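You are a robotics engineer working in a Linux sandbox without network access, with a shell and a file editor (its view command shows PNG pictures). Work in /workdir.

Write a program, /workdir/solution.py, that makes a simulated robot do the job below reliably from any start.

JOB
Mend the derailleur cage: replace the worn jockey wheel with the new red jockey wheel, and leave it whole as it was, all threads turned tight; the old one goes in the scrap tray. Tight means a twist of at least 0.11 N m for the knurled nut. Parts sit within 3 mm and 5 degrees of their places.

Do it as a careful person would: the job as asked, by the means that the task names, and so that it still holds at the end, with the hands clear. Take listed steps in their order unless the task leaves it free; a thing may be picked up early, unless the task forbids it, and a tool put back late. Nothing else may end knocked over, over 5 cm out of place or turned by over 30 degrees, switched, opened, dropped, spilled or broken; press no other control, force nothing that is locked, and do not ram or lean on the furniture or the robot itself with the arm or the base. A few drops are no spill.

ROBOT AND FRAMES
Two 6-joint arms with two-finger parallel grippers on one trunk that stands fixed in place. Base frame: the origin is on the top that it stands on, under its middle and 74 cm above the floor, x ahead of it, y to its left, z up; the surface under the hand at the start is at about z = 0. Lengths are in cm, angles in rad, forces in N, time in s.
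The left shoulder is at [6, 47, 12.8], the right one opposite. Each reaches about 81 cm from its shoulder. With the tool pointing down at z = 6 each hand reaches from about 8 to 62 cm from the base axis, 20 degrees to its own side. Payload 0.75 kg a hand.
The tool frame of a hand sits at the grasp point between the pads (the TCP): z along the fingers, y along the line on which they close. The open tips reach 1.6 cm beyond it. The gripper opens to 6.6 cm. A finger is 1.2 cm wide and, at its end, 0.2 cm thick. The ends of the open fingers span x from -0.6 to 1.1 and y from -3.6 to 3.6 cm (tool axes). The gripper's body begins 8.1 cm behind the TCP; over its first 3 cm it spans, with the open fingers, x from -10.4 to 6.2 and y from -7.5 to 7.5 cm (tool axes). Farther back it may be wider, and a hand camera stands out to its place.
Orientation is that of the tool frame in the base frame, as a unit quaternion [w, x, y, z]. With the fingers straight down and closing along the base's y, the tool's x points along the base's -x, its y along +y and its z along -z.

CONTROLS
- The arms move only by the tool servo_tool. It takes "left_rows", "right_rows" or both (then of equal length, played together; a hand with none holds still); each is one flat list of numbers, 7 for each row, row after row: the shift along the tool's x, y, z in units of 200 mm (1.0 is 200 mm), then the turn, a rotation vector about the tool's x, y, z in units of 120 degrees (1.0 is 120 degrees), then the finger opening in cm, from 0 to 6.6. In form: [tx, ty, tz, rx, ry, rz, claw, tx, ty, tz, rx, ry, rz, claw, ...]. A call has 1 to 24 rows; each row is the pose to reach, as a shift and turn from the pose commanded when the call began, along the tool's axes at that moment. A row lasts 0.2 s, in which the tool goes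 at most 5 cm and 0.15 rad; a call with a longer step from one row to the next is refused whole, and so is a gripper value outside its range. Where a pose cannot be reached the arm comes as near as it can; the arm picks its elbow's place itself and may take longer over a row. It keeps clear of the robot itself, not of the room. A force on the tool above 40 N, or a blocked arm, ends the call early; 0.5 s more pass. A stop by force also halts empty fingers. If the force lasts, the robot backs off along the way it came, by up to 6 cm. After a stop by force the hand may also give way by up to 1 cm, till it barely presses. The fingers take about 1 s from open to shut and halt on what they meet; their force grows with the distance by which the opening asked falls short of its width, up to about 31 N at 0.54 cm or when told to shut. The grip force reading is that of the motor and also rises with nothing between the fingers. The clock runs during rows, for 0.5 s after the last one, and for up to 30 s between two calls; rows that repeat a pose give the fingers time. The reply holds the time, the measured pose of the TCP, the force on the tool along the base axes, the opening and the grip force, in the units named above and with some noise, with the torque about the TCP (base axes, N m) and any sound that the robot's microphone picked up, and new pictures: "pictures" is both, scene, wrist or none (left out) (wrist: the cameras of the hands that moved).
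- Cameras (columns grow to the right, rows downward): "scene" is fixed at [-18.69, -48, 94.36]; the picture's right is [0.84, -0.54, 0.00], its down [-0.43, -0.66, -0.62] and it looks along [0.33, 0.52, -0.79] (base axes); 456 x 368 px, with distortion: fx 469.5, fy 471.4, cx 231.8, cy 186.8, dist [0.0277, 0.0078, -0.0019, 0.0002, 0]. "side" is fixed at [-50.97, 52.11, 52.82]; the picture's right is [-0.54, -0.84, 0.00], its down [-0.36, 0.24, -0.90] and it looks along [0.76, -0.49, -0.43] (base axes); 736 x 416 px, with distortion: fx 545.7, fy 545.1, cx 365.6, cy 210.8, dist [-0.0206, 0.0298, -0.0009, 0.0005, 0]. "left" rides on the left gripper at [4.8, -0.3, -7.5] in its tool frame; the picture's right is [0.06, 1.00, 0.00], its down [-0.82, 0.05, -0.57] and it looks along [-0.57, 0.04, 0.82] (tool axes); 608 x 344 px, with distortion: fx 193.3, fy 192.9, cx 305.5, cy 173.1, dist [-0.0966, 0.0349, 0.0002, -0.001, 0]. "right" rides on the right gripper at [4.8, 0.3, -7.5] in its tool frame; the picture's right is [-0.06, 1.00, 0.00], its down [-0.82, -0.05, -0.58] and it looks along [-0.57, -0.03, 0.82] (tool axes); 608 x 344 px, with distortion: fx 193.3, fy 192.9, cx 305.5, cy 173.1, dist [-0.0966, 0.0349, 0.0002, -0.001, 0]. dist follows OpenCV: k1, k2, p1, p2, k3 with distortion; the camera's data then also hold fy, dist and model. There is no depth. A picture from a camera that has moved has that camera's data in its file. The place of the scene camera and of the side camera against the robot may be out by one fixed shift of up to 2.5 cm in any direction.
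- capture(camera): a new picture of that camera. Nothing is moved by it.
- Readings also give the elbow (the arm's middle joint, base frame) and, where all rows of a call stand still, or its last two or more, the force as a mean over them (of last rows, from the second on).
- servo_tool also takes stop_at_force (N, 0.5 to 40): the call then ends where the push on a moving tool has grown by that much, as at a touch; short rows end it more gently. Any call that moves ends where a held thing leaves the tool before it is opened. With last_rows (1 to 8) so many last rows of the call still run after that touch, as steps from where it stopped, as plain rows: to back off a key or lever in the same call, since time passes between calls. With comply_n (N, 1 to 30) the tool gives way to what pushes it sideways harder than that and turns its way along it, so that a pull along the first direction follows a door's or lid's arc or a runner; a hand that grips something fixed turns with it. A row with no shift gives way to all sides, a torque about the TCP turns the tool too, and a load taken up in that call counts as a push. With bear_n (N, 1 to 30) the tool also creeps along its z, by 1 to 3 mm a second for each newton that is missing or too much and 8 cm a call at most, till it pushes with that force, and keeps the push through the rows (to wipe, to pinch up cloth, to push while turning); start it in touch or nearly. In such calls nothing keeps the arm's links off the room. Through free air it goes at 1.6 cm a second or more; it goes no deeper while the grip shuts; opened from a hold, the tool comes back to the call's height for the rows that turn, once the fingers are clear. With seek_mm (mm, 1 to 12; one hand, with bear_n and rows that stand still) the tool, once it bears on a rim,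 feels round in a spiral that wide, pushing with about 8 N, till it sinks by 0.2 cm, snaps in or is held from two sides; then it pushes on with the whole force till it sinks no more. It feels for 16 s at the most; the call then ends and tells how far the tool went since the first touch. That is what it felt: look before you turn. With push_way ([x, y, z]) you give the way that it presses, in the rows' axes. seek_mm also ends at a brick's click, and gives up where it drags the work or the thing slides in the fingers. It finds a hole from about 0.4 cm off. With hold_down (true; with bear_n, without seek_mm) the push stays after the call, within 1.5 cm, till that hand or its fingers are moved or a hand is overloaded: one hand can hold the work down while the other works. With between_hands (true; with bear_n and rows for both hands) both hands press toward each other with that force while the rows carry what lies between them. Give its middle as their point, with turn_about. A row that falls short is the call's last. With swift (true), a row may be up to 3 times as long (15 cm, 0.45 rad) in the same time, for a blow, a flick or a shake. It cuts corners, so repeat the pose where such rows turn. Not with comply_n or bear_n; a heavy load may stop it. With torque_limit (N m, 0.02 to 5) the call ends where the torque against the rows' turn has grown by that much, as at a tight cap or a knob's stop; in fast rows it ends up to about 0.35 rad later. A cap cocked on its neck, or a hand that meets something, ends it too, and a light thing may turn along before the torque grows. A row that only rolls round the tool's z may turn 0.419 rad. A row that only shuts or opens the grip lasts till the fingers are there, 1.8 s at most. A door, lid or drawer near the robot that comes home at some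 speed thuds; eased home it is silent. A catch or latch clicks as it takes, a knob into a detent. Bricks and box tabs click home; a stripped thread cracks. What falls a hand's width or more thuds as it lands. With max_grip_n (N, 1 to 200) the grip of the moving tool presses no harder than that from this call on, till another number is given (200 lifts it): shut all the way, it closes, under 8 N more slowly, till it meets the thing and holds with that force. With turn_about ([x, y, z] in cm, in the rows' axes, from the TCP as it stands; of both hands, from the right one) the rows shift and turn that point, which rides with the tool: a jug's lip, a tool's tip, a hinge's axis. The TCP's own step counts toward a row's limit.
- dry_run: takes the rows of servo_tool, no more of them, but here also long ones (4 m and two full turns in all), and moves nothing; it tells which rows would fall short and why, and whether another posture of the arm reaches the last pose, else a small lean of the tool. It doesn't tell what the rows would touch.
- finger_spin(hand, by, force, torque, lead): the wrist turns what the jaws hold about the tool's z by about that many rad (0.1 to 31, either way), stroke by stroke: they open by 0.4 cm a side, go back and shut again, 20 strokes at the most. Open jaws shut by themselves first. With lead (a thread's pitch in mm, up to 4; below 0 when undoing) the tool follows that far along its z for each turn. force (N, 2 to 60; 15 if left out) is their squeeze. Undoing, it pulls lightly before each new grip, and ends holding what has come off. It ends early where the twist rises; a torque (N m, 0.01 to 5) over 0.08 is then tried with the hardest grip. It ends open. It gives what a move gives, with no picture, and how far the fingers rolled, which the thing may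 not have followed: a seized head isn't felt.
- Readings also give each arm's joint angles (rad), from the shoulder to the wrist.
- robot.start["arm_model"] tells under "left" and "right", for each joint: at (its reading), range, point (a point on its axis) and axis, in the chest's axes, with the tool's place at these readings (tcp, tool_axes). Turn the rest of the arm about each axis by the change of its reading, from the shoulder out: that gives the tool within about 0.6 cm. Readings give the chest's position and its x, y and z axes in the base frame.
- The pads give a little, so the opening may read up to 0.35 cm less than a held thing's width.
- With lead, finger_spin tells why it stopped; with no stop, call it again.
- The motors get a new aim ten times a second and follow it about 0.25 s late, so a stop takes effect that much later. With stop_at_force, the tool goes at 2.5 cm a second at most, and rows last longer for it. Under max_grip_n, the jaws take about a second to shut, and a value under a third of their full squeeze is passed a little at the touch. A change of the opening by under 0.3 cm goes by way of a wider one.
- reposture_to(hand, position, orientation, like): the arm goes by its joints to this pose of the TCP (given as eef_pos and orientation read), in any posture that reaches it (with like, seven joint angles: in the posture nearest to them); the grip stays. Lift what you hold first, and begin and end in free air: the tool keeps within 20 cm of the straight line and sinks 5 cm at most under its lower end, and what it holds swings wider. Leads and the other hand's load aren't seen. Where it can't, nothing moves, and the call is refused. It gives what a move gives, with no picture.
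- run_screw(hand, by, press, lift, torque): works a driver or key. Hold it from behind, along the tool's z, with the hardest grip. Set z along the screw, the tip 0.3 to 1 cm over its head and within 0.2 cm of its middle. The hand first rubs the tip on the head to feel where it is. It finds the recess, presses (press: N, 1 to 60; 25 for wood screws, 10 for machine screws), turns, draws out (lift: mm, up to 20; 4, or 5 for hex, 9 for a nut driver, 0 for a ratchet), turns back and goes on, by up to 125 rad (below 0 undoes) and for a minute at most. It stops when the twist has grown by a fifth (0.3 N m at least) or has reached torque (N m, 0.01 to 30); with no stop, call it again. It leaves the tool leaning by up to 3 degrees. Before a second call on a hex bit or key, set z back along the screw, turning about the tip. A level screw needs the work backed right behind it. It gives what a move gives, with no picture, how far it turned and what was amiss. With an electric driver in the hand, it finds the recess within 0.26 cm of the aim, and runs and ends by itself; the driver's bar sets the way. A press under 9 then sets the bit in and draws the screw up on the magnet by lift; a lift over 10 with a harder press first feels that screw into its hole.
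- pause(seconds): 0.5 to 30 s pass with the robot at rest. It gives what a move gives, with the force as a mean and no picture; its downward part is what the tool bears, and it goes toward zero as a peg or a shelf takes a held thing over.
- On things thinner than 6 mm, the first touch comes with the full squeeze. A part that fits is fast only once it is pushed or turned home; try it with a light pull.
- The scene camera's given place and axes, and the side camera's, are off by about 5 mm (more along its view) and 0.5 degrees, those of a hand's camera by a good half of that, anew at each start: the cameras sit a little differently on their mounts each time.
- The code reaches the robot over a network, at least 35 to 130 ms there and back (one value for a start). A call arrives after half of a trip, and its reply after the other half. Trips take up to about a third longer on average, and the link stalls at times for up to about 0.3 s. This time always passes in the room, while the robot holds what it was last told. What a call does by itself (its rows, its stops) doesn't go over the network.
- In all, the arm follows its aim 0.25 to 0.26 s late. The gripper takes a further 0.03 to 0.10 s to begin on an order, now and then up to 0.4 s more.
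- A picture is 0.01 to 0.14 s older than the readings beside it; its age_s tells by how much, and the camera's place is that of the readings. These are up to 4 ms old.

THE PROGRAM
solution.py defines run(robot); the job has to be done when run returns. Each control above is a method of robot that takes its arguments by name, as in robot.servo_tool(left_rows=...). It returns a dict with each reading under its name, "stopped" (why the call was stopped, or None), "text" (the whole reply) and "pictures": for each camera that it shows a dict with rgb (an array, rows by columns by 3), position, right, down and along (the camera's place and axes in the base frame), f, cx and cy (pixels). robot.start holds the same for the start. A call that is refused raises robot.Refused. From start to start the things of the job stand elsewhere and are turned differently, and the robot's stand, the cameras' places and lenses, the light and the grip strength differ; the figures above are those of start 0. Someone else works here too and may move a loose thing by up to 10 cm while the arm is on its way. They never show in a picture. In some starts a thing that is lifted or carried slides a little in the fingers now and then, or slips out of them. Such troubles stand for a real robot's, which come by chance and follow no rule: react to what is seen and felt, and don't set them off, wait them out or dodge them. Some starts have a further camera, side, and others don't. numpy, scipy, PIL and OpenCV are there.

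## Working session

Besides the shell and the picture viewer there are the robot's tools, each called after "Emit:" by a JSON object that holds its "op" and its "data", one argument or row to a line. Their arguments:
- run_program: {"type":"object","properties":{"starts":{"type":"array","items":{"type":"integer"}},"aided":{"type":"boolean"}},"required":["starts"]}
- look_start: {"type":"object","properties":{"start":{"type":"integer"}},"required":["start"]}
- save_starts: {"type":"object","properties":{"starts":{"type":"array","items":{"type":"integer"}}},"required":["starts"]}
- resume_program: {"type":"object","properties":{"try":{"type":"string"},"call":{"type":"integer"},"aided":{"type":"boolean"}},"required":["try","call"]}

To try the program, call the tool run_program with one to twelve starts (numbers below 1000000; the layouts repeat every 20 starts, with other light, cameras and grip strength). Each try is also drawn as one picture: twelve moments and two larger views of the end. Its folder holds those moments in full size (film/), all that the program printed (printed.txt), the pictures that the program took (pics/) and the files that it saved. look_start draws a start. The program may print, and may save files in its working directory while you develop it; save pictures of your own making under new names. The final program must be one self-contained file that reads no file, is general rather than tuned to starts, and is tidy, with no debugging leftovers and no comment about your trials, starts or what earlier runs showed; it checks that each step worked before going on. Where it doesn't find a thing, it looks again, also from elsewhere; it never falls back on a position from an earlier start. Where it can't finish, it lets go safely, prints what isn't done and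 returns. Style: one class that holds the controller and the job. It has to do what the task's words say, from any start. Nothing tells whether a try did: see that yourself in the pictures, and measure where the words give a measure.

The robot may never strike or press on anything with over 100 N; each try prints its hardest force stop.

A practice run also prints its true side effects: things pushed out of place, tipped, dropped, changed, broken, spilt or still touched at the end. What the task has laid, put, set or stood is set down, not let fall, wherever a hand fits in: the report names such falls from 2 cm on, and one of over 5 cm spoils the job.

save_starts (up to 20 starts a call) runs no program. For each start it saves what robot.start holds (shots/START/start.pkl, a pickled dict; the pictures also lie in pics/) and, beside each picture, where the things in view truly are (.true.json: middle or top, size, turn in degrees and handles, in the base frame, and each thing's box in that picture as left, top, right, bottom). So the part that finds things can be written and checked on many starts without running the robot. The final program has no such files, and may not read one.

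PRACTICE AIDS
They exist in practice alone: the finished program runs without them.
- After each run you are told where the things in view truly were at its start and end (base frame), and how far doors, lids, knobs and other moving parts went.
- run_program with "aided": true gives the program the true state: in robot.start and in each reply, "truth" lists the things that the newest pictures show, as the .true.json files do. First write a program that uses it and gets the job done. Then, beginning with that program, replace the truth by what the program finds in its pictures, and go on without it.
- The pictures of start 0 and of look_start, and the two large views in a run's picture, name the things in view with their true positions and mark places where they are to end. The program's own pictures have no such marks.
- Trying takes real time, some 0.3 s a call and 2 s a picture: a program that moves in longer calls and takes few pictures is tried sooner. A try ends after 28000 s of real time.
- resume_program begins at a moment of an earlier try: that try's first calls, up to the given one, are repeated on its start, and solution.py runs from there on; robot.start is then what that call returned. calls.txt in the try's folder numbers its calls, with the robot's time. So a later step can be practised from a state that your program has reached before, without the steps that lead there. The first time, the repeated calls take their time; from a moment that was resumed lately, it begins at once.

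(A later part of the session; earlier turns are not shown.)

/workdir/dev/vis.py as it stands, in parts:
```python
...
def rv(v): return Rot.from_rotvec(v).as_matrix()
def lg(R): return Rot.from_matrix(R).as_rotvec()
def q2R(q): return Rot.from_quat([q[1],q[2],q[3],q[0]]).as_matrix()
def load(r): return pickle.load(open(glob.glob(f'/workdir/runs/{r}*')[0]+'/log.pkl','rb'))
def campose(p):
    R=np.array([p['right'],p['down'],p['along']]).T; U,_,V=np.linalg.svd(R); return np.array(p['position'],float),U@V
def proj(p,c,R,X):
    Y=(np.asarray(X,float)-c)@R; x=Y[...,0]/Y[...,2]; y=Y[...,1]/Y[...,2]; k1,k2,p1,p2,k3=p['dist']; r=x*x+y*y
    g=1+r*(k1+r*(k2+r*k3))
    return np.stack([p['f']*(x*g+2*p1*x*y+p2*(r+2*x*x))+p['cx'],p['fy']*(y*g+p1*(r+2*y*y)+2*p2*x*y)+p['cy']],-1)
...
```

```bash
cd /workdir; cat >> dev/vis.py <<'E'
def woodness(c): return (c[...,0]-c[...,2])/(c.sum(-1)+30)
def brass(c): return (c[...,1]-c[...,2])/255*1.0
def profile(img,uv,n,s):
    t=np.c_[-n[:,1],n[:,0]]; acc=0
    for k in(-1,0,1):
        q=(uv+k*0.7*t)[:,None]+s[None,:,None]*n[:,None]
        acc=acc+cv2.remap(img,q[...,0].astype('f4'),q[...,1].astype('f4'),cv2.INTER_LINEAR,borderMode=cv2.BORDER_REPLICATE)
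    return acc/3
def find_edges(img,uv,n,reach,score,half=2.0):
    """score(inside colour, outside colour) -> strength"""
    st=0.25; m=int(half/st); r=int(reach/st)
    s=np.arange(-r-2*m,r+2*m+1)*st; P=profile(img,uv,n,s)
    A=P[:,m:-3*m]; B=P[:,3*m:-m]; C=P[:,2*m:-2*m]; sc=s[2*m:-2*m]
    D=B-A; dd=(D*D).sum(-1)+1e-6
    g=((P[:,2*m+3:len(s)-2*m+3]-P[:,2*m-3:-2*m-3])*D).sum(-1)/dd
    S=np.maximum(score(A,B),0)*np.clip(g,0,1)*(1-0.4*(sc/reach)**2)
    j=S.argmax(1); i=np.arange(len(uv))
    k=j[:,None]+np.arange(m,3*m+1); W=P[i[:,None],k]
    f=np.clip(((W-A[i,j][:,None])*D[i,j][:,None]).sum(-1)/dd[i,j][:,None],0.2,0.8); f=(f-.2)/.6
    off=sc[j]+(0.5-f).sum(1)*st
    return off,S[i,j]
def line(a,b,out,step=0.3):
    a,b=np.array(a,float),np.array(b,float); k=int(np.linalg.norm(b-a)/step); t=(np.arange(1,k)/k)[:,None]
    X=a+t*(b-a); return X,np.tile((b-a)/np.linalg.norm(b-a),(len(X),1)),np.tile(out,(len(X),1))
def circle(c,r,k=24):
    a=np.arange(k)*2*np.pi/k; o=np.c_[np.cos(a),np.sin(a),0*a]
    return np.array(c)+r*o,np.c_[-o[:,1],o[:,0],0*a],o
def normals(p,c,R,X,T,O):
    uv=proj(p,c,R,X); t=proj(p,c,R,X+.01*T)-uv; n=np.c_[t[:,1],-t[:,0]]; n/=np.linalg.norm(n,axis=1)[:,None]
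    n*=np.sign((n*(proj(p,c,R,X+.01*O)-uv)).sum(1))[:,None]
    return uv,n
E
cat > dev/a3.py <<'E'
from vis import *
import sys
# geometry: x0,x1,y0,y1,top,inset,screw r,screw z,nut r
G0=np.array([-4.2,7.8,-7.8,12.0,1.2,1.0,0.35,1.25,0.93])
s_board=lambda a,b:(woodness(a)-woodness(b))*(woodness(a)>0.1)*(woodness(b)<-0.03)
s_screw=lambda a,b:(woodness(b)-woodness(a))*(woodness(b)>0.1)*(abs(woodness(a))<0.09)*(a.sum(-1)>0.7*b.sum(-1))
s_nut=lambda a,b:(brass(a)-brass(b))*(brass(a)>0.2)*(b.sum(-1)<0.65*a.sum(-1))
def ln(a,b,o,k):
    a,b=np.array(a,float),np.array(b,float); t=(np.arange(1,k)/k)[:,None]; X=a+t*(b-a)
    return X,np.tile((b-a)/np.linalg.norm(b-a),(len(X),1)),np.tile(o,(len(X),1))
def model(G,c):
    x0,x1,y0,y1,h,i,r,zs,rn=G; M=[]
    z=lambda out:0 if out else h
    M.append((ln([x0,y0,z(c[0]<x0)],[x0,y1,z(c[0]<x0)],[-1,0,0],60),s_board,2))
    M.append((ln([x1,y0,z(c[0]>x1)],[x1,y1,z(c[0]>x1)],[1,0,0],60),s_board,2))
    M.append((ln([x0,y0,z(c[1]<y0)],[x1,y0,z(c[1]<y0)],[0,-1,0],36),s_board,2))
    M.append((ln([x0,y1,z(c[1]>y1)],[x1,y1,z(c[1]>y1)],[0,1,0],36),s_board,2))
    for x in(x0+i,x1-i):
        for y in(y0+i,y1-i): M.append((circle([x,y,zs],r,12),s_screw,1.75))
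    for y in(-4.2,4.2): M.append((circle([0,y,8.2],rn,36),s_nut,2))
    return M
def measure(p,img,c,R,G,reach):
    out=[];k0=0
    for (X,T,O),sc,half in model(G,c):
        uv,n=normals(p,c,R,X,T,O); Y=(X-c)@R
        ok=(Y[:,2]>1)&(uv[:,0]>4)&(uv[:,0]<603)&(uv[:,1]>4)&(uv[:,1]<339)
        if sc is s_screw and reach>5: ok&=False
        off,S=find_edges(img,np.clip(uv,-50,700),n,reach,sc,half); ok&=S>0.05
        out.append(np.c_[k0+np.arange(len(X)),uv+off[:,None]*n,n][ok]); k0+=len(X)
    return np.vstack(out)
def resid(p,c,R,X,m): return ((proj(p,c,R,X[m[:,0].astype(int)])-m[:,1:3])*m[:,3:5]).sum(1)
def fit(p,c0,R0,G,reaches=(25,15,8,4,2.5,2)):
    img=p['rgb'].astype('f4'); x=np.zeros(6)
    for reach in reaches:
        c,R=c0+x[:3],rv(x[3:])@R0
        m=measure(p,img,c,R,G,reach); X=np.vstack([a[0][0] for a in model(G,c)])
        if len(m)<30: return None
        x=least_squares(lambda x:np.r_[resid(p,c0+x[:3],rv(x[3:])@R0,X,m),x[:3]/1*reach/8,x[3:]/.07*reach/8],x,loss='cauchy',f_scale=reach/4).x
    c,R=c0+x[:3],rv(x[3:])@R0
    return c,R,m,resid(p,c,R,X,m)
if __name__=='__main__':
    D=[]
    for s in(0,4,5,7,11,13):
        L=pickle.load(open(f'../runs/003_start{s}/log.pkl','rb')); o=np.array([12,-5 if s in(5,7,13) else 0,0])
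        for i,e in enumerate(L[1:],1):
            for h,p in e.get('pictures',{}).items():
                c,R=campose(p); f=fit(p,c-o,R,G0)
                if f: D.append(dict(s=s,i=i,h=h,e={k:v for k,v in e.items() if k not in('pictures','truth')},p=p,o=o,c=f[0],R=f[1],m=f[2],r=f[3]))
    print(len(D),np.percentile([np.median(abs(d['r'])) for d in D],[10,50,90,100]),np.percentile([len(d['r']) for d in D],[0,10,50,90]))
    G=G0.copy()
    for it in range(4):
        H=np.zeros((9,9));g=np.zeros(9)
        for d in D:
            if len(d['m'])<120 or np.median(abs(d['r']))>0.6: continue
            F=lambda v:resid(d['p'],d['c']+v[:3],rv(v[3:6])@d['R'],np.vstack([a[0][0] for a in model(G+v[6:],d['c'])]),d['m'])
            r=F(np.zeros(15)); J=np.array([(F(np.eye(15)[k]*1e-5)-r)/1e-5 for k in range(15)]).T
            w=1/np.sqrt(1+(r/.5)**2); J*=w[:,None]; r=r*w
            Q=np.linalg.qr(J[:,:6])[0]; Jg=J[:,6:]-Q@(Q.T@J[:,6:]); H+=Jg.T@Jg; g+=Jg.T@r
        G=G-np.linalg.solve(H,g); print(G,np.sqrt(np.diag(np.linalg.inv(H))))
        for d in D:
            f=fit(d['p'],d['c'],d['R'],G,(4,2,2))
            if f: d['c'],d['R'],d['m'],d['r']=f
        print(np.percentile([np.median(abs(d['r'])) for d in D],[10,50,90,100]))
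    pickle.dump((G,D),open('D.pkl','wb'))
E
cd dev; time python3 a3.py
```

```text
298 [0.164 0.299 0.456 0.653] [ 43.  116.  169.  228.3]
[-4.115  8.141 -7.907 11.837  1.158  1.098  0.342  1.308  0.926] [0.008 0.014 0.009 0.017 0.017 0.005 0.003 0.013 0.001]
[0.165 0.282 0.406 0.668]
[-4.032  8.411 -7.975 11.681  1.181  1.156  0.361  1.355  0.927] [0.007 0.011 0.007 0.013 0.014 0.003 0.002 0.011 0.001]
[0.148 0.218 0.305 0.514]
[-3.997  8.503 -7.994 11.594  1.23   1.173  0.373  1.409  0.928] [0.005 0.009 0.006 0.01  0.011 0.003 0.001 0.009 0.001]
[0.134 0.171 0.221 0.483]
[-3.982  8.526 -7.997 11.551  1.266  1.177  0.379  1.447  0.928] [0.005 0.008 0.006 0.009 0.011 0.002 0.001 0.008 0.001]
[0.126 0.161 0.206 0.438]
real	1m57.072s
user	1m55.968s
sys	0m0.691s
```

```bash
cd /workdir/dev; cat > a4.py <<'E'
from a3 import *
G,D=pickle.load(open('D.pkl','rb'))
ims=[]
for s,i in[(0,17),(4,18),(5,21),(7,29),(11,19),(13,23)]:
    d=[d for d in D if d['s']==s and d['i']==i][0]
    im=cv2.resize(d['p']['rgb'][...,::-1],None,fx=2.5,fy=2.5,interpolation=cv2.INTER_CUBIC)
    for m,r in zip(d['m'],d['r']):
        a=(m[1:3]+.5)*2.5-.5; b=a+m[3:5]*r*25
        cv2.line(im,tuple((a*16).astype(int)),tuple((b*16).astype(int)),(0,255,0),1,cv2.LINE_AA,4)
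    ims.append(im[0:560,300:1250] if i!=23 else im[300:860,300:1250])
cv2.imwrite('../v/a.png',np.vstack([np.hstack(ims[i:i+2]) for i in(0,2,4)]))
for d in D:
    if d['s'] in(0,5) and d['h']=='right' and d['i']>8:
        c0,R0=campose(d['p']); e=d['e']; h=d['h']; E=d['R']@R0.T
        t=np.array(e[h+'_eef_pos'])
        print(d['s'],d['i'],e['tag'],len(d['m']),np.delete(e[h+'_joint angles'],2),'dR',np.degrees(lg(E)).round(2),'dTCP',(d['c']+d['o']+E@(t-c0)-t).round(2))
E
python3 a4.py
```

```text
0 9 roll 173 [ 1.374  0.375  1.391 -0.019  1.381  1.899] dR [-1.31 -2.19  1.15] dTCP [ 0.9  -0.46  0.14]
0 10 roll 195 [ 1.375  0.377  1.398 -0.017  1.375  1.384] dR [-1.16 -2.2   1.18] dTCP [ 0.95 -0.32  0.11]
0 11 roll 217 [ 1.375  0.379  1.398 -0.017  1.377  0.862] dR [-1.07 -2.07  1.17] dTCP [ 0.91 -0.2   0.09]
0 12 roll 188 [ 1.375  0.379  1.398 -0.021  1.382  0.342] dR [-1.06 -2.09  1.24] dTCP [ 0.84 -0.07  0.12]
0 13 roll 238 [ 1.375  0.379  1.398 -0.019  1.377 -0.185] dR [-1.12 -1.96  1.33] dTCP [ 0.71 -0.01  0.12]
0 14 roll 186 [ 1.375  0.379  1.398 -0.021  1.381 -0.71 ] dR [-1.16 -1.79  1.25] dTCP [ 0.62 -0.04  0.09]
0 15 roll 195 [ 1.375  0.38   1.398 -0.019  1.386  0.325] dR [-0.98 -2.09  1.26] dTCP [ 0.84 -0.08  0.11]
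0 16 roll 191 [ 1.375  0.38   1.398 -0.023  1.384  1.375] dR [-1.17 -2.23  1.23] dTCP [ 0.96 -0.34  0.12]
0 17 pose 233 [ 1.431  0.326  1.553 -0.023  1.293  1.435] dR [-1.14 -2.13  1.48] dTCP [ 0.97 -0.27  0.11]
0 18 pose 206 [ 1.449  0.602  1.094 -0.021  1.471  1.449] dR [-0.84 -2.25  0.96] dTCP [ 0.88 -0.32  0.22]
0 19 pose 165 [ 1.454  0.602  1.093 -0.023  1.47  -0.105] dR [-0.71 -1.92  1.02] dTCP [ 0.66 -0.03  0.19]
0 20 pose 270 [ 1.452  0.449  1.25  -0.023  1.471 -0.115] dR [-0.84 -1.93  1.02] dTCP [ 0.77 -0.05  0.19]
0 21 pose 238 [ 1.442  0.323  1.555 -0.023  1.292 -0.122] dR [-0.83 -1.77  1.51] dTCP [0.78 0.01 0.13]
0 22 pose 162 [ 1.288  0.063  1.916  0.03   1.018 -0.298] dR [-4.22 -3.05  1.12] dTCP [ 0.37  0.54 -0.05]
0 23 pose 157 [ 1.222 -0.082  2.197 -0.021  1.038 -0.344] dR [-7.45 -2.73  0.47] dTCP [0.17 0.56 1.32]
0 24 pose 150 [ 0.99  -0.204  2.318 -0.019  1.035 -0.571] dR [-1.28 -1.29  1.91] dTCP [ 0.6  -0.22 -0.36]
0 25 pose 187 [ 1.477 -0.346  2.449 -0.024  1.049 -0.086] dR [-0.96 -1.54  1.97] dTCP [ 0.95 -0.13  0.09]
0 26 pose 45 [ 1.243 -0.042  2.159 -0.023  1.04   1.248] dR [-5.86 -4.89  0.02] dTCP [0.17 0.18 0.73]
0 27 pose 158 [ 1.169 -0.023  1.922  0.145  1.332  0.342] dR [-1.45 -1.1   1.82] dTCP [ 1.05 -0.38 -0.26]
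0 28 pose 102 [ 1.351  0.576  1.065 -0.185  1.628  1.347] dR [-1.25 -1.23  0.65] dTCP [ 1.19 -0.32  0.29]
0 29 pose 210 [ 1.353  0.309  1.292 -0.017  1.571  1.349] dR [-1.31 -2.29  0.71] dTCP [ 1.01 -0.4   0.12]
0 30 step 233 [ 1.41   0.307  1.524 -0.019  1.328  1.41 ] dR [-1.14 -2.2   1.39] dTCP [ 1.   -0.31  0.1 ]
0 42 step0+1 187 [ 1.388  0.307  1.529 -0.019  1.326  1.391] dR [-1.16 -2.19  1.33] dTCP [ 0.97 -0.32  0.1 ]
0 52 step0-1 241 [ 1.426  0.307  1.536 -0.019  1.321  1.429] dR [-1.08 -2.12  1.43] dTCP [ 1.01 -0.29  0.11]
0 62 step1+1 243 [ 1.415  0.335  1.491 -0.019  1.339  1.417] dR [-1.12 -2.15  1.32] dTCP [ 0.98 -0.31  0.12]
0 72 step1-1 232 [ 1.414  0.291  1.566 -0.019  1.312  1.417] dR [-1.16 -2.14  1.43] dTCP [ 1.   -0.26  0.09]
0 82 step2+1 242 [ 1.414  0.297  1.518 -0.019  1.356  1.415] dR [-1.15 -2.25  1.3 ] dTCP [ 1.01 -0.32  0.12]
0 92 step2-1 239 [ 1.414  0.305  1.546 -0.019  1.3    1.415] dR [-1.13 -2.14  1.39] dTCP [ 0.98 -0.27  0.1 ]
5 9 roll 200 [ 1.346  0.204  1.625 -0.01   1.302  1.873] dR [-0.62 -0.5  -2.  ] dTCP [ 0.12 -0.66 -0.06]
5 10 roll 214 [ 1.347  0.208  1.625 -0.01   1.307  1.358] dR [-0.86 -0.42 -2.09] dTCP [ 0.3  -0.65 -0.02]
5 11 roll 227 [ 1.349  0.209  1.625 -0.009  1.304  0.836] dR [-0.99 -0.42 -2.07] dTCP [ 0.44 -0.58 -0.02]
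5 12 roll 195 [ 1.349  0.209  1.625 -0.007  1.306  0.309] dR [-1.07 -0.48 -2.08] dTCP [ 0.6  -0.46 -0.02]
5 13 roll 251 [ 1.349  0.209  1.627 -0.014  1.304 -0.208] dR [-1.08 -0.61 -1.98] dTCP [ 0.63 -0.28 -0.01]
5 14 roll 192 [ 1.349  0.209  1.627 -0.009  1.306 -0.74 ] dR [-1.02 -0.9  -2.01] dTCP [ 0.54 -0.11 -0.01]
5 15 roll 197 [ 1.349  0.209  1.627 -0.009  1.311  0.297] dR [-0.95 -0.54 -2.04] dTCP [ 0.57 -0.46 -0.07]
5 16 roll 216 [ 1.349  0.209  1.627 -0.009  1.304  1.346] dR [-0.85 -0.47 -2.1 ] dTCP [ 0.29 -0.66 -0.02]
5 17 pose 236 [ 1.41   0.157  1.768 -0.009  1.225  1.41 ] dR [-0.86 -0.38 -1.9 ] dTCP [ 0.35 -0.63 -0.06]
5 18 pose 206 [ 1.433  0.403  1.396 -0.009  1.347  1.433] dR [-0.73 -0.51 -2.08] dTCP [ 0.3  -0.66 -0.  ]
5 19 pose 159 [ 1.44   0.408  1.384 -0.012  1.354 -0.119] dR [-0.98 -0.7  -2.  ] dTCP [ 0.6  -0.23 -0.04]
5 20 pose 262 [ 1.435  0.258  1.511 -0.012  1.384 -0.133] dR [-0.92 -0.7  -2.09] dTCP [ 0.66 -0.31  0.04]
5 21 pose 232 [ 1.417  0.152  1.773 -0.012  1.227 -0.148] dR [-1.02 -0.67 -2.01] dTCP [ 0.63 -0.27  0.01]
5 22 pose 193 [ 1.239 -0.093  2.082  0.058  0.993 -0.361] dR [-1.35  0.07 -1.71] dTCP [ 0.6  -0.27 -0.05]
5 23 pose 157 [ 1.145 -0.25   2.356 -0.003  1.03  -0.424] dR [-4.64 -0.99 -2.7 ] dTCP [ 0.28 -0.06  0.85]
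5 24 pose 155 [ 0.86  -0.354  2.445  0.     1.04  -0.712] dR [-1.11 -0.26 -2.09] dTCP [ 0.4  -0.43 -0.12]
5 25 pose 177 [ 1.456 -0.553  2.588 -0.012  1.094 -0.11 ] dR [-1.06 -0.38 -2.1 ] dTCP [ 0.61 -0.42  0.06]
5 26 pose 58 [ 1.18  -0.195  2.307 -0.005  1.026  1.171] dR [-1.08 -0.09 -1.79] dTCP [ 0.33 -0.7  -0.03]
5 27 pose 166 [ 1.101 -0.176  2.079  0.155  1.323  0.269] dR [-1.28 -0.1  -1.61] dTCP [ 0.55 -0.69 -0.18]
5 28 pose 108 [ 1.321  0.372  1.368 -0.175  1.511  1.344] dR [-0.46 -0.12 -2.18] dTCP [ 0.47 -0.7   0.08]
5 29 pose 219 [ 1.319  0.127  1.517 -0.007  1.506  1.319] dR [-0.92 -0.53 -2.25] dTCP [ 0.3  -0.67 -0.03]
5 30 step 246 [ 1.384  0.127  1.747 -0.007  1.258  1.386] dR [-0.85 -0.35 -1.94] dTCP [ 0.35 -0.64 -0.05]
5 42 step0+1 228 [ 1.361  0.136  1.751 -0.007  1.26   1.365] dR [-0.96 -0.45 -2.  ] dTCP [ 0.32 -0.62 -0.03]
5 52 step0-1 246 [ 1.403  0.138  1.749 -0.007  1.257  1.407] dR [-0.89 -0.39 -1.94] dTCP [ 0.38 -0.63 -0.05]
5 62 step1+1 248 [ 1.395  0.168  1.709 -0.007  1.271  1.396] dR [-0.92 -0.4  -1.95] dTCP [ 0.35 -0.62 -0.03]
5 72 step1-1 234 [ 1.388  0.127  1.773 -0.007  1.253  1.391] dR [-0.88 -0.44 -1.94] dTCP [ 0.35 -0.64 -0.06]
5 82 step2+1 253 [ 1.388  0.131  1.73  -0.007  1.297  1.391] dR [-0.9  -0.45 -1.97] dTCP [ 0.35 -0.63 -0.03]
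5 92 step2-1 240 [ 1.388  0.14   1.759 -0.007  1.234  1.391] dR [-0.85 -0.38 -1.92] dTCP [ 0.34 -0.62 -0.04]
```

View /workdir/v/a.png

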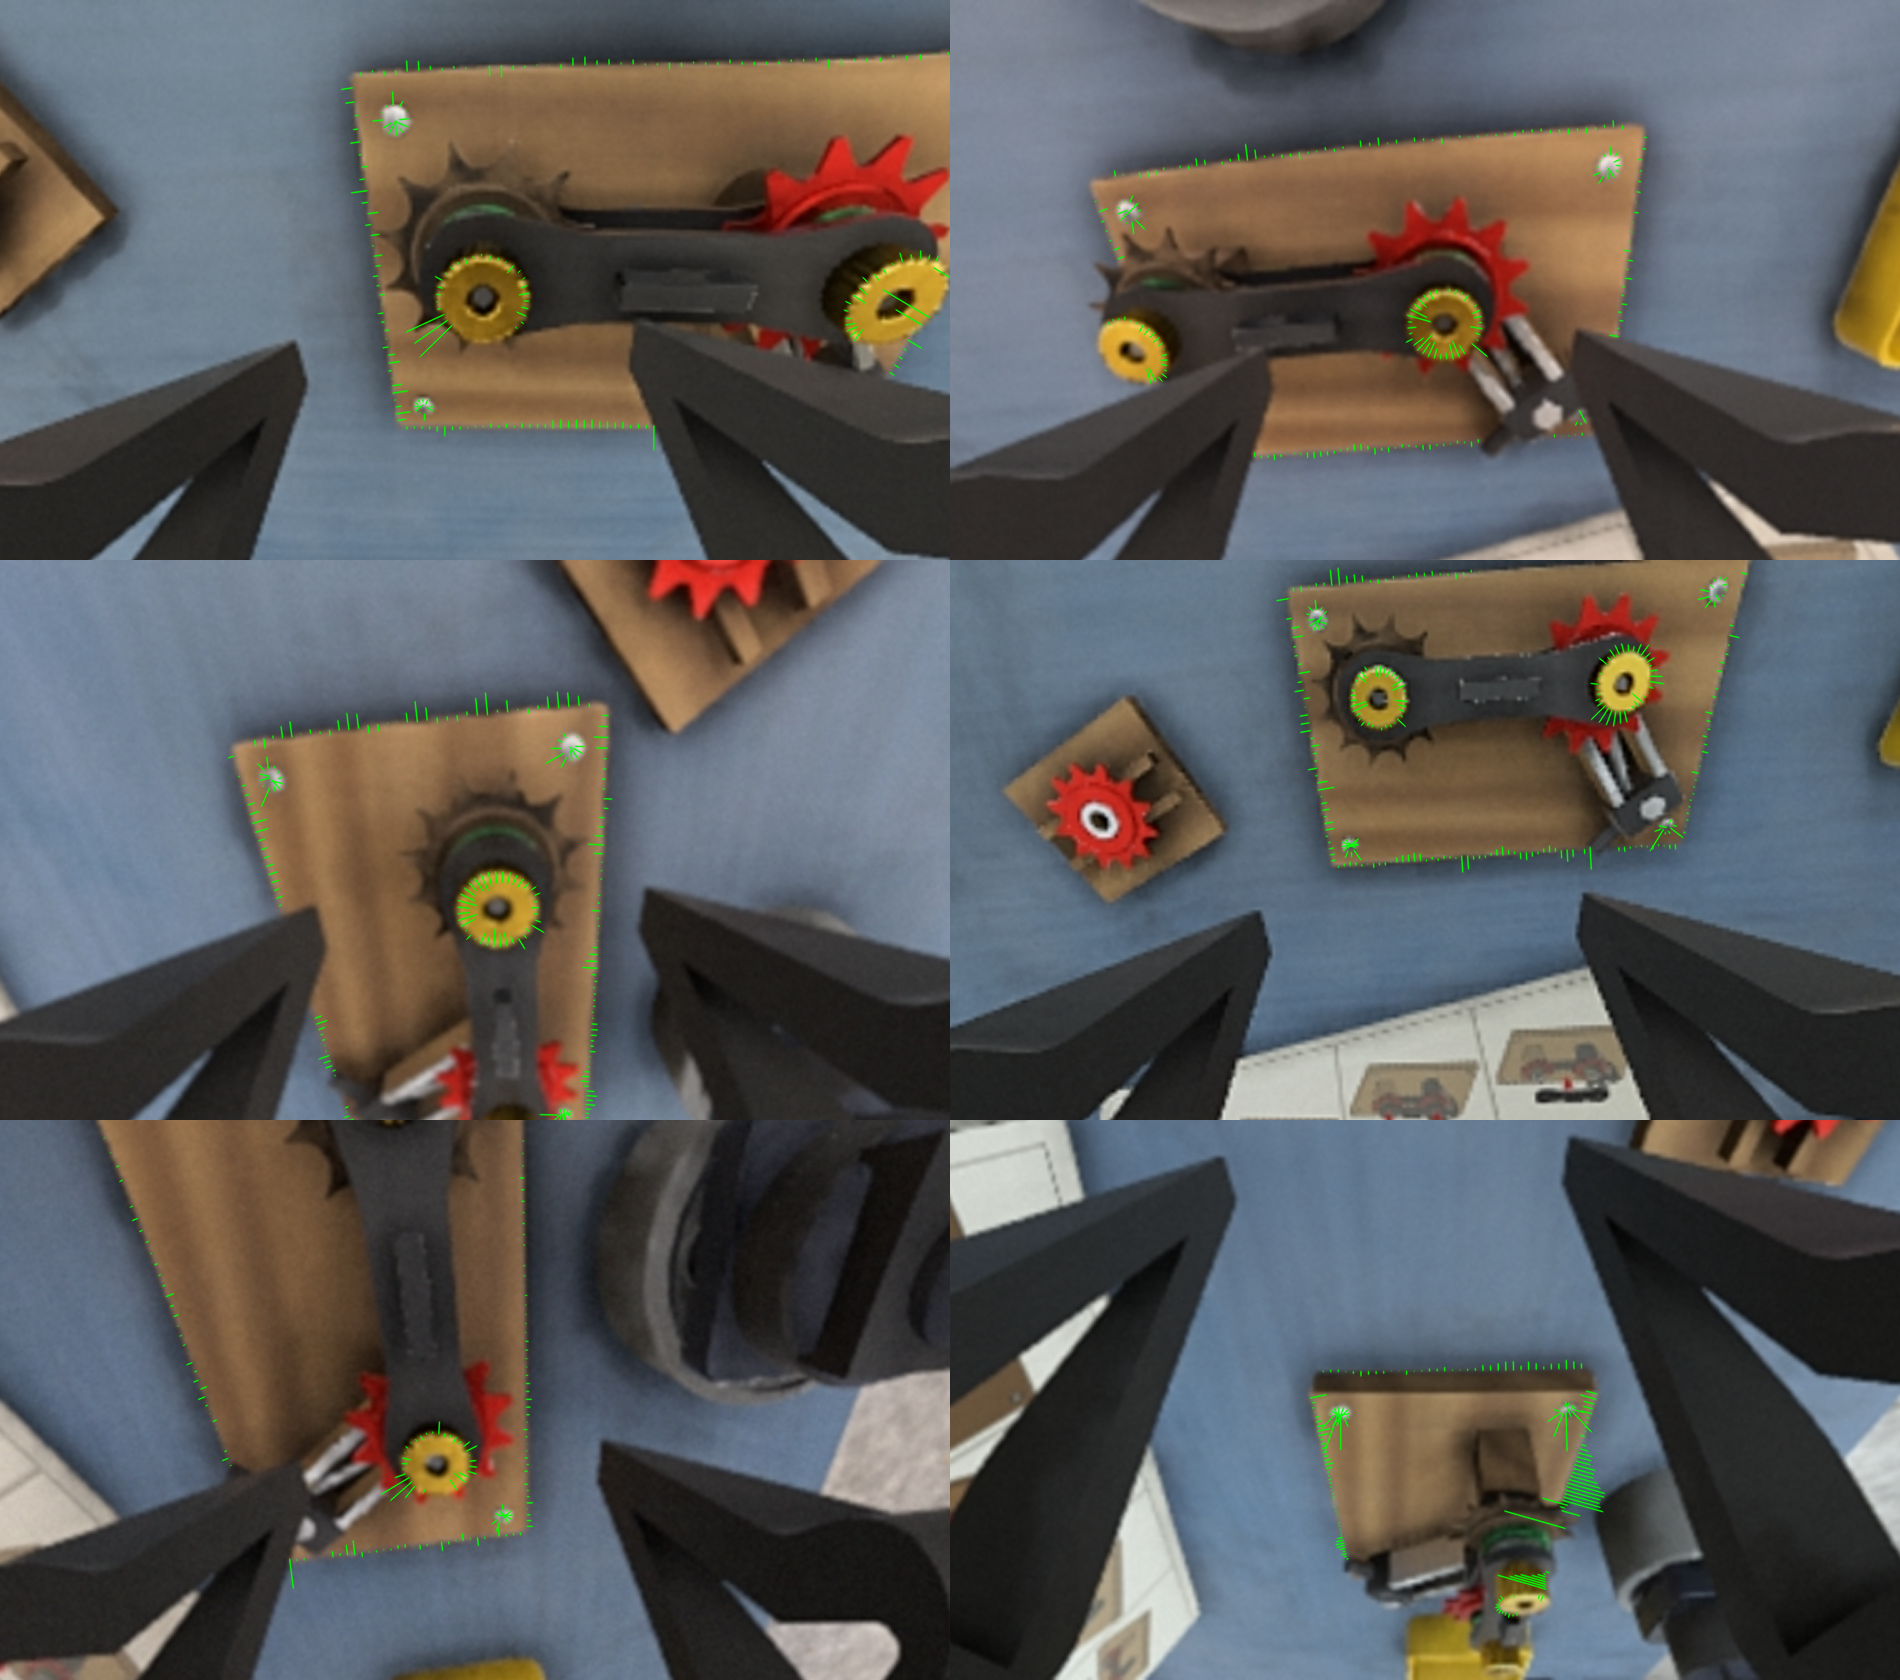

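```bash
cd /workdir/dev; cat > kin.py <<'E'
from vis import *
class Chain:
    def __init__(s,start,h):
        m=start['arm_model'][h]; k=[0,1,3,4,5,6]
        s.q0=np.array(m['at'])[k]; s.P=np.array(m['point'])[k]+[0,0,12.8]; A=np.array(m['axis'])[k]; s.A=A/np.linalg.norm(A,axis=1)[:,None]
        s.t=np.array(m['tcp'])+[0,0,12.8]; U,_,V=np.linalg.svd(np.array(m['tool_axes']).T); s.T=U@V
    def fk(s,q,jac=False):
        R=np.eye(3);t=np.zeros(3);A=[];P=[]
        for a,p,d in zip(s.A,s.P,q-s.q0):
            A.append(R@a);P.append(R@p+t); Q=cv2.Rodrigues(a*d)[0]; t=t+R@(p-Q@p); R=R@Q
        x=R@s.t+t
        if not jac: return x,R@s.T
        A=np.array(A);P=np.array(P)
        return x,R@s.T,np.r_[np.cross(A,x-P).T,A.T],P,A
    def ik(s,p,R,q):
        q=np.array(q,float)
        for i in range(6):
            x,T,J,_,_=s.fk(q,True); q+=np.linalg.solve(J,np.r_[p-x,lg(R@T.T)])
        return q
E
cat > a5.py <<'E'
from a3 import *
from kin import *
G,D=pickle.load(open('D.pkl','rb'))
sets=[]
for s in(0,4,5,7,11,13):
  st=pickle.load(open(f'../shots/{s}/start.pkl','rb'))
  for h in('right','left'):
    ch=Chain(st,h); S=[d for d in D if d['s']==s and d['h']==h]
    Rm=Rot.from_matrix([q2R(d['e'][h+'_orientation']).T@campose(d['p'])[1] for d in S]).mean().as_matrix()
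    for d in S:
        e=d['e']; qr=np.delete(e[h+'_joint angles'],2); d['q']=ch.ik(np.array(e[h+'_eef_pos']),q2R(e[h+'_orientation']),qr); d['qr']=qr
    dd=np.array([d['q']-d['qr'] for d in S]); 
    dr=np.array([lg(campose(d['p'])[1]@(q2R(d['e'][h+'_orientation'])@Rm).T) for d in S])
    dr2=np.array([lg(campose(d['p'])[1]@(ch.fk(d['qr'])[1]@Rm).T) for d in S])
    dp=np.array([ch.fk(d['qr'])[0]-d['e'][h+'_eef_pos'] for d in S])
    if s<5: print(s,h,'q-qr',dd.mean(0)*1e3,dd.std(0)*1e3,'camrot',dr.std(0)*1e3,dr2.std(0)*1e3,'fk',dp.mean(0),dp.std(0))
    S=[d for d in S if abs(d['c'][1])<14 and len(d['m'])>120]
    sets.append(dict(s=s,h=h,ch=ch,S=S,Rm=Rm,tm=np.array([4.76,.29 if h=='right' else -.29,-7.49]),x=np.zeros(18)))
def cam(Z,x,d):
    t,T=Z['ch'].fk(d['q']+x[:6]); c=t+T@(Z['tm']+x[6:9]); R=T@rv(x[9:12])@Z['Rm']
    B=rv(x[15:18]); return B@(c-d['o'])+x[12:15],B@R
sig=np.r_[[.05]*6,[.4]*3,[.01]*3,[.5]*3,[.03]*3]
G=np.array([-4,8.5,-8,11.5,1.25,1.2,.38,1.4,.928])
for it in range(5):
    H=np.zeros((9,9));g=np.zeros(9)
    for Z in sets:
        x=Z['x']
        if it>1:
            for d in Z['S']: d['m']=measure(d['p'],d['p']['rgb'].astype('f4'),*cam(Z,x,d),G,2.5)
        Xs=lambda G:[np.vstack([a[0][0] for a in model(G,d['c'])]) for d in Z['S']]
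        X0=Xs(G)
        F=lambda x,X:np.concatenate([resid(d['p'],*cam(Z,x,d),a,d['m']) for d,a in zip(Z['S'],X)])
        r=F(x,X0); J=np.array([(F(x+np.eye(18)[k]*1e-5,X0)-r)/1e-5 for k in range(18)]).T; K=np.array([(F(x,Xs(G+np.eye(9)[k]*1e-5))-r)/1e-5 for k in range(9)]).T
        Z['r']=np.median(abs(r))
        w=1/np.sqrt(1+(r/(.5 if it>1 else 100))**2); J=np.r_[J*w[:,None],np.diag(1/sig)]; K=np.r_[K*w[:,None],np.zeros((18,9))]; r=np.r_[r*w,x/sig]
        Q=np.linalg.qr(J)[0]; Kg=K-Q@(Q.T@K); H+=Kg.T@Kg; g+=Kg.T@r; Z['lin']=J,K,r
    dG=-np.linalg.solve(H,g)*(it>1); G=G+dG
    for Z in sets: J,K,r=Z['lin']; Z['x']=Z['x']-np.linalg.lstsq(J,r+K@dG,rcond=None)[0]
    print(G,np.array([Z['r'] for Z in sets]))
for Z in sets:
    x=Z['x']; print(Z['s'],Z['h'],np.degrees(x[:6]).round(1),x[6:9].round(2),np.degrees(x[9:12]).round(2),x[12:15].round(2),np.degrees(x[15:]).round(1))
    e=[]
    for d in Z['S']:
        c,R=cam(Z,x,d); f=fit(d['p'],c,R,G,(2,)); v=Z['Rm'].T@([0,0,1.6]-Z['tm']); e.append(np.r_[f[0]+f[1]@v-c-R@v,np.degrees(lg(f[1]@R.T))])
    print('     free-vs-model',np.std(e,0),np.abs(e).max(0))
    del Z['lin']
pickle.dump((G,[{k:v for k,v in Z.items() if k!='S'} for Z in sets]),open('cal.pkl','wb'))
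E
time python3 a5.py
```

```text
0 right q-qr [-0.217  0.019  0.488  0.175 -0.662 -0.516] [0.736 0.803 1.01  0.951 1.362 1.083] camrot [0.936 0.657 0.669] [0.781 0.749 0.787] fk [-0.004  0.001  0.015] [0.024 0.022 0.022]
0 left q-qr [-0.367  0.456 -0.716  0.086  0.258  0.084] [0.645 0.951 1.215 0.883 1.303 1.107] camrot [0.726 0.626 0.903] [0.887 0.592 0.96 ] fk [-0.018  0.01  -0.006] [0.027 0.02  0.03 ]
4 right q-qr [-0.119 -0.11   0.152  0.117 -0.246  0.124] [0.801 0.9   1.097 0.882 1.247 1.334] camrot [0.791 0.951 0.638] [0.964 0.92  0.851] fk [0.001 0.001 0.001] [0.026 0.019 0.029]
4 left q-qr [-0.476  0.066  0.394  0.163 -0.328 -0.851] [0.998 0.952 1.181 0.9   1.314 1.359] camrot [0.918 0.939 0.58 ] [0.901 0.582 0.929] fk [-0.015 -0.008  0.013] [0.031 0.022 0.028]
[-4.     8.5   -8.    11.5    1.25   1.2    0.38   1.4    0.928] [ 9.455  3.712  4.207  6.564  6.973  4.714  5.062  8.021 12.476  8.682  4.741  7.399]
[-4.     8.5   -8.    11.5    1.25   1.2    0.38   1.4    0.928] [0.494 0.227 0.308 0.448 0.365 0.277 0.285 0.301 1.057 2.01  0.376 0.393]
[-3.982  8.499 -7.992 11.493  1.305  1.19   0.38   1.484  0.928] [0.245 0.212 0.221 0.211 0.229 0.208 0.24  0.218 0.234 0.285 0.232 0.214]
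[-3.977  8.5   -7.991 11.493  1.322  1.187  0.381  1.517  0.928] [0.226 0.195 0.21  0.205 0.216 0.186 0.222 0.194 0.217 0.219 0.219 0.194]
[-3.976  8.501 -7.992 11.493  1.329  1.186  0.381  1.532  0.928] [0.224 0.195 0.21  0.208 0.212 0.183 0.216 0.19  0.214 0.209 0.211 0.184]
0 right [ 0.6  0.  -0.2 -2.7  1.4  0.3] [-0.21 -0.04 -0.25] [-0.03 -0.31  0.02] [ 0.05  0.27 -0.33] [0.4 0.5 0.4]
     free-vs-model [0.014 0.015 0.026 0.063 0.064 0.045] [0.027 0.026 0.057 0.12  0.122 0.126]
0 left [-0.3  0.2 -0.2 -0.  -0.1 -1. ] [ 0.11  0.12 -0.12] [-0.11  0.04  0.02] [-0.13  0.54  0.09] [0.8 0.5 0.6]
     free-vs-model [0.011 0.011 0.014 0.037 0.035 0.067] [0.023 0.018 0.021 0.092 0.07  0.162]
4 right [-0.7 -0.3 -0.3  1.9  1.1  0.7] [ 0.27 -0.1  -0.43] [-0.06 -0.36  0.05] [ 0.04 -0.09 -0.13] [0.2 0.4 0.3]
     free-vs-model [0.015 0.017 0.018 0.058 0.077 0.059] [0.039 0.036 0.035 0.113 0.169 0.139]
4 left [-1.2  0.5 -1.2  3.1  1.4 -1.7] [ 0.22 -0.08 -0.48] [-0.02  0.02  0.08] [ 0.    0.18 -0.09] [-0.4 -0.1  0.2]
     free-vs-model [0.014 0.027 0.029 0.094 0.079 0.054] [0.031 0.08  0.085 0.201 0.198 0.091]
5 right [ 0.1  0.1 -0.1 -0.9  1.   2.4] [-0.06 -0.31  0.06] [0.04 0.16 0.15] [ 0.05  0.21 -0.  ] [0.2 0.1 0.2]
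     free-vs-model [0.016 0.014 0.015 0.059 0.064 0.053] [0.033 0.03  0.027 0.161 0.148 0.092]
5 left [ 1.1 -0.2 -0.4 -3.5  0.3 -0.3] [ 0.17 -0.59 -0.06] [-0.08 -0.06  0.11] [-0.06  0.07  0.02] [0.8 0.6 0.1]
     free-vs-model [0.014 0.017 0.014 0.054 0.071 0.053] [0.024 0.036 0.025 0.141 0.126 0.107]
7 right [ 0.8 -0.3  0.1 -0.7 -1.5  0.7] [ 0.15 -0.15 -0.21] [-0.11 -0.08  0.06] [-0.07  0.15 -0.34] [-0.   0.3 -0.5]
     free-vs-model [0.014 0.013 0.014 0.058 0.046 0.051] [0.03  0.029 0.034 0.191 0.097 0.131]
7 left [ 0.6  0.6 -0.6 -2.4  1.   1.8] [ 0.05  0.3  -0.13] [-0.13 -0.24 -0.12] [-0.02 -0.09 -0.13] [-0.2  0.2  0.1]
     free-vs-model [0.008 0.008 0.013 0.051 0.078 0.049] [0.022 0.013 0.023 0.084 0.169 0.093]
11 right [-1.8  0.5 -0.6  6.1  1.1 -1.3] [ 0.21  0.25 -0.61] [-0.31 -0.21 -0.09] [ 0.05 -0.41  0.78] [1.  0.2 0.3]
     free-vs-model [0.024 0.014 0.021 0.071 0.06  0.076] [0.071 0.035 0.037 0.166 0.125 0.206]
11 left [ 2.6  0.5 -1.  -4.  -2.6 -1.6] [-0.3   0.32 -0.08] [ 0.   -0.26  0.01] [-0.35  0.3  -0.03] [0.  1.1 1.9]
     free-vs-model [0.012 0.009 0.012 0.042 0.071 0.091] [0.025 0.016 0.024 0.099 0.194 0.172]
13 right [-0.6  0.6  0.1  0.3  1.2 -2.5] [-0.43  0.34  0.35] [ 0.04  0.02 -0.16] [0.12 0.13 0.08] [ 0.4 -0.4  0.7]
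     free-vs-model [0.012 0.009 0.015 0.049 0.073 0.051] [0.03  0.017 0.03  0.124 0.156 0.098]
13 left [ 0.9  0.3 -0.6 -2.  -0.7 -1.7] [-0.32  0.   -0.05] [-0.07 -0.22  0.07] [-0.06 -0.19 -0.11] [-0.   0.1  0.6]
     free-vs-model [0.011 0.01  0.013 0.057 0.074 0.073] [0.026 0.02  0.027 0.132 0.166 0.132]
real	0m21.745s
user	0m25.772s
sys	0m0.252s
```

```bash
cd /workdir/dev; cat > a6.py <<'E'
from vis import *
L=pickle.load(open('../runs/003_start7/log.pkl','rb'))
ims=[]
for i in(3,5):
    im=L[i]['pictures']['right']['rgb'][100:344,0:608,::-1].astype('f4')
    im=(255*(im/160)**0.7).clip(0,255).astype('u1')
    im=cv2.resize(im,None,fx=3,fy=3,interpolation=cv2.INTER_CUBIC); ims.append(im)
cv2.imwrite('../v/a.png',np.vstack(ims))
E
python3 a6.py
```

```text
(no output)
```

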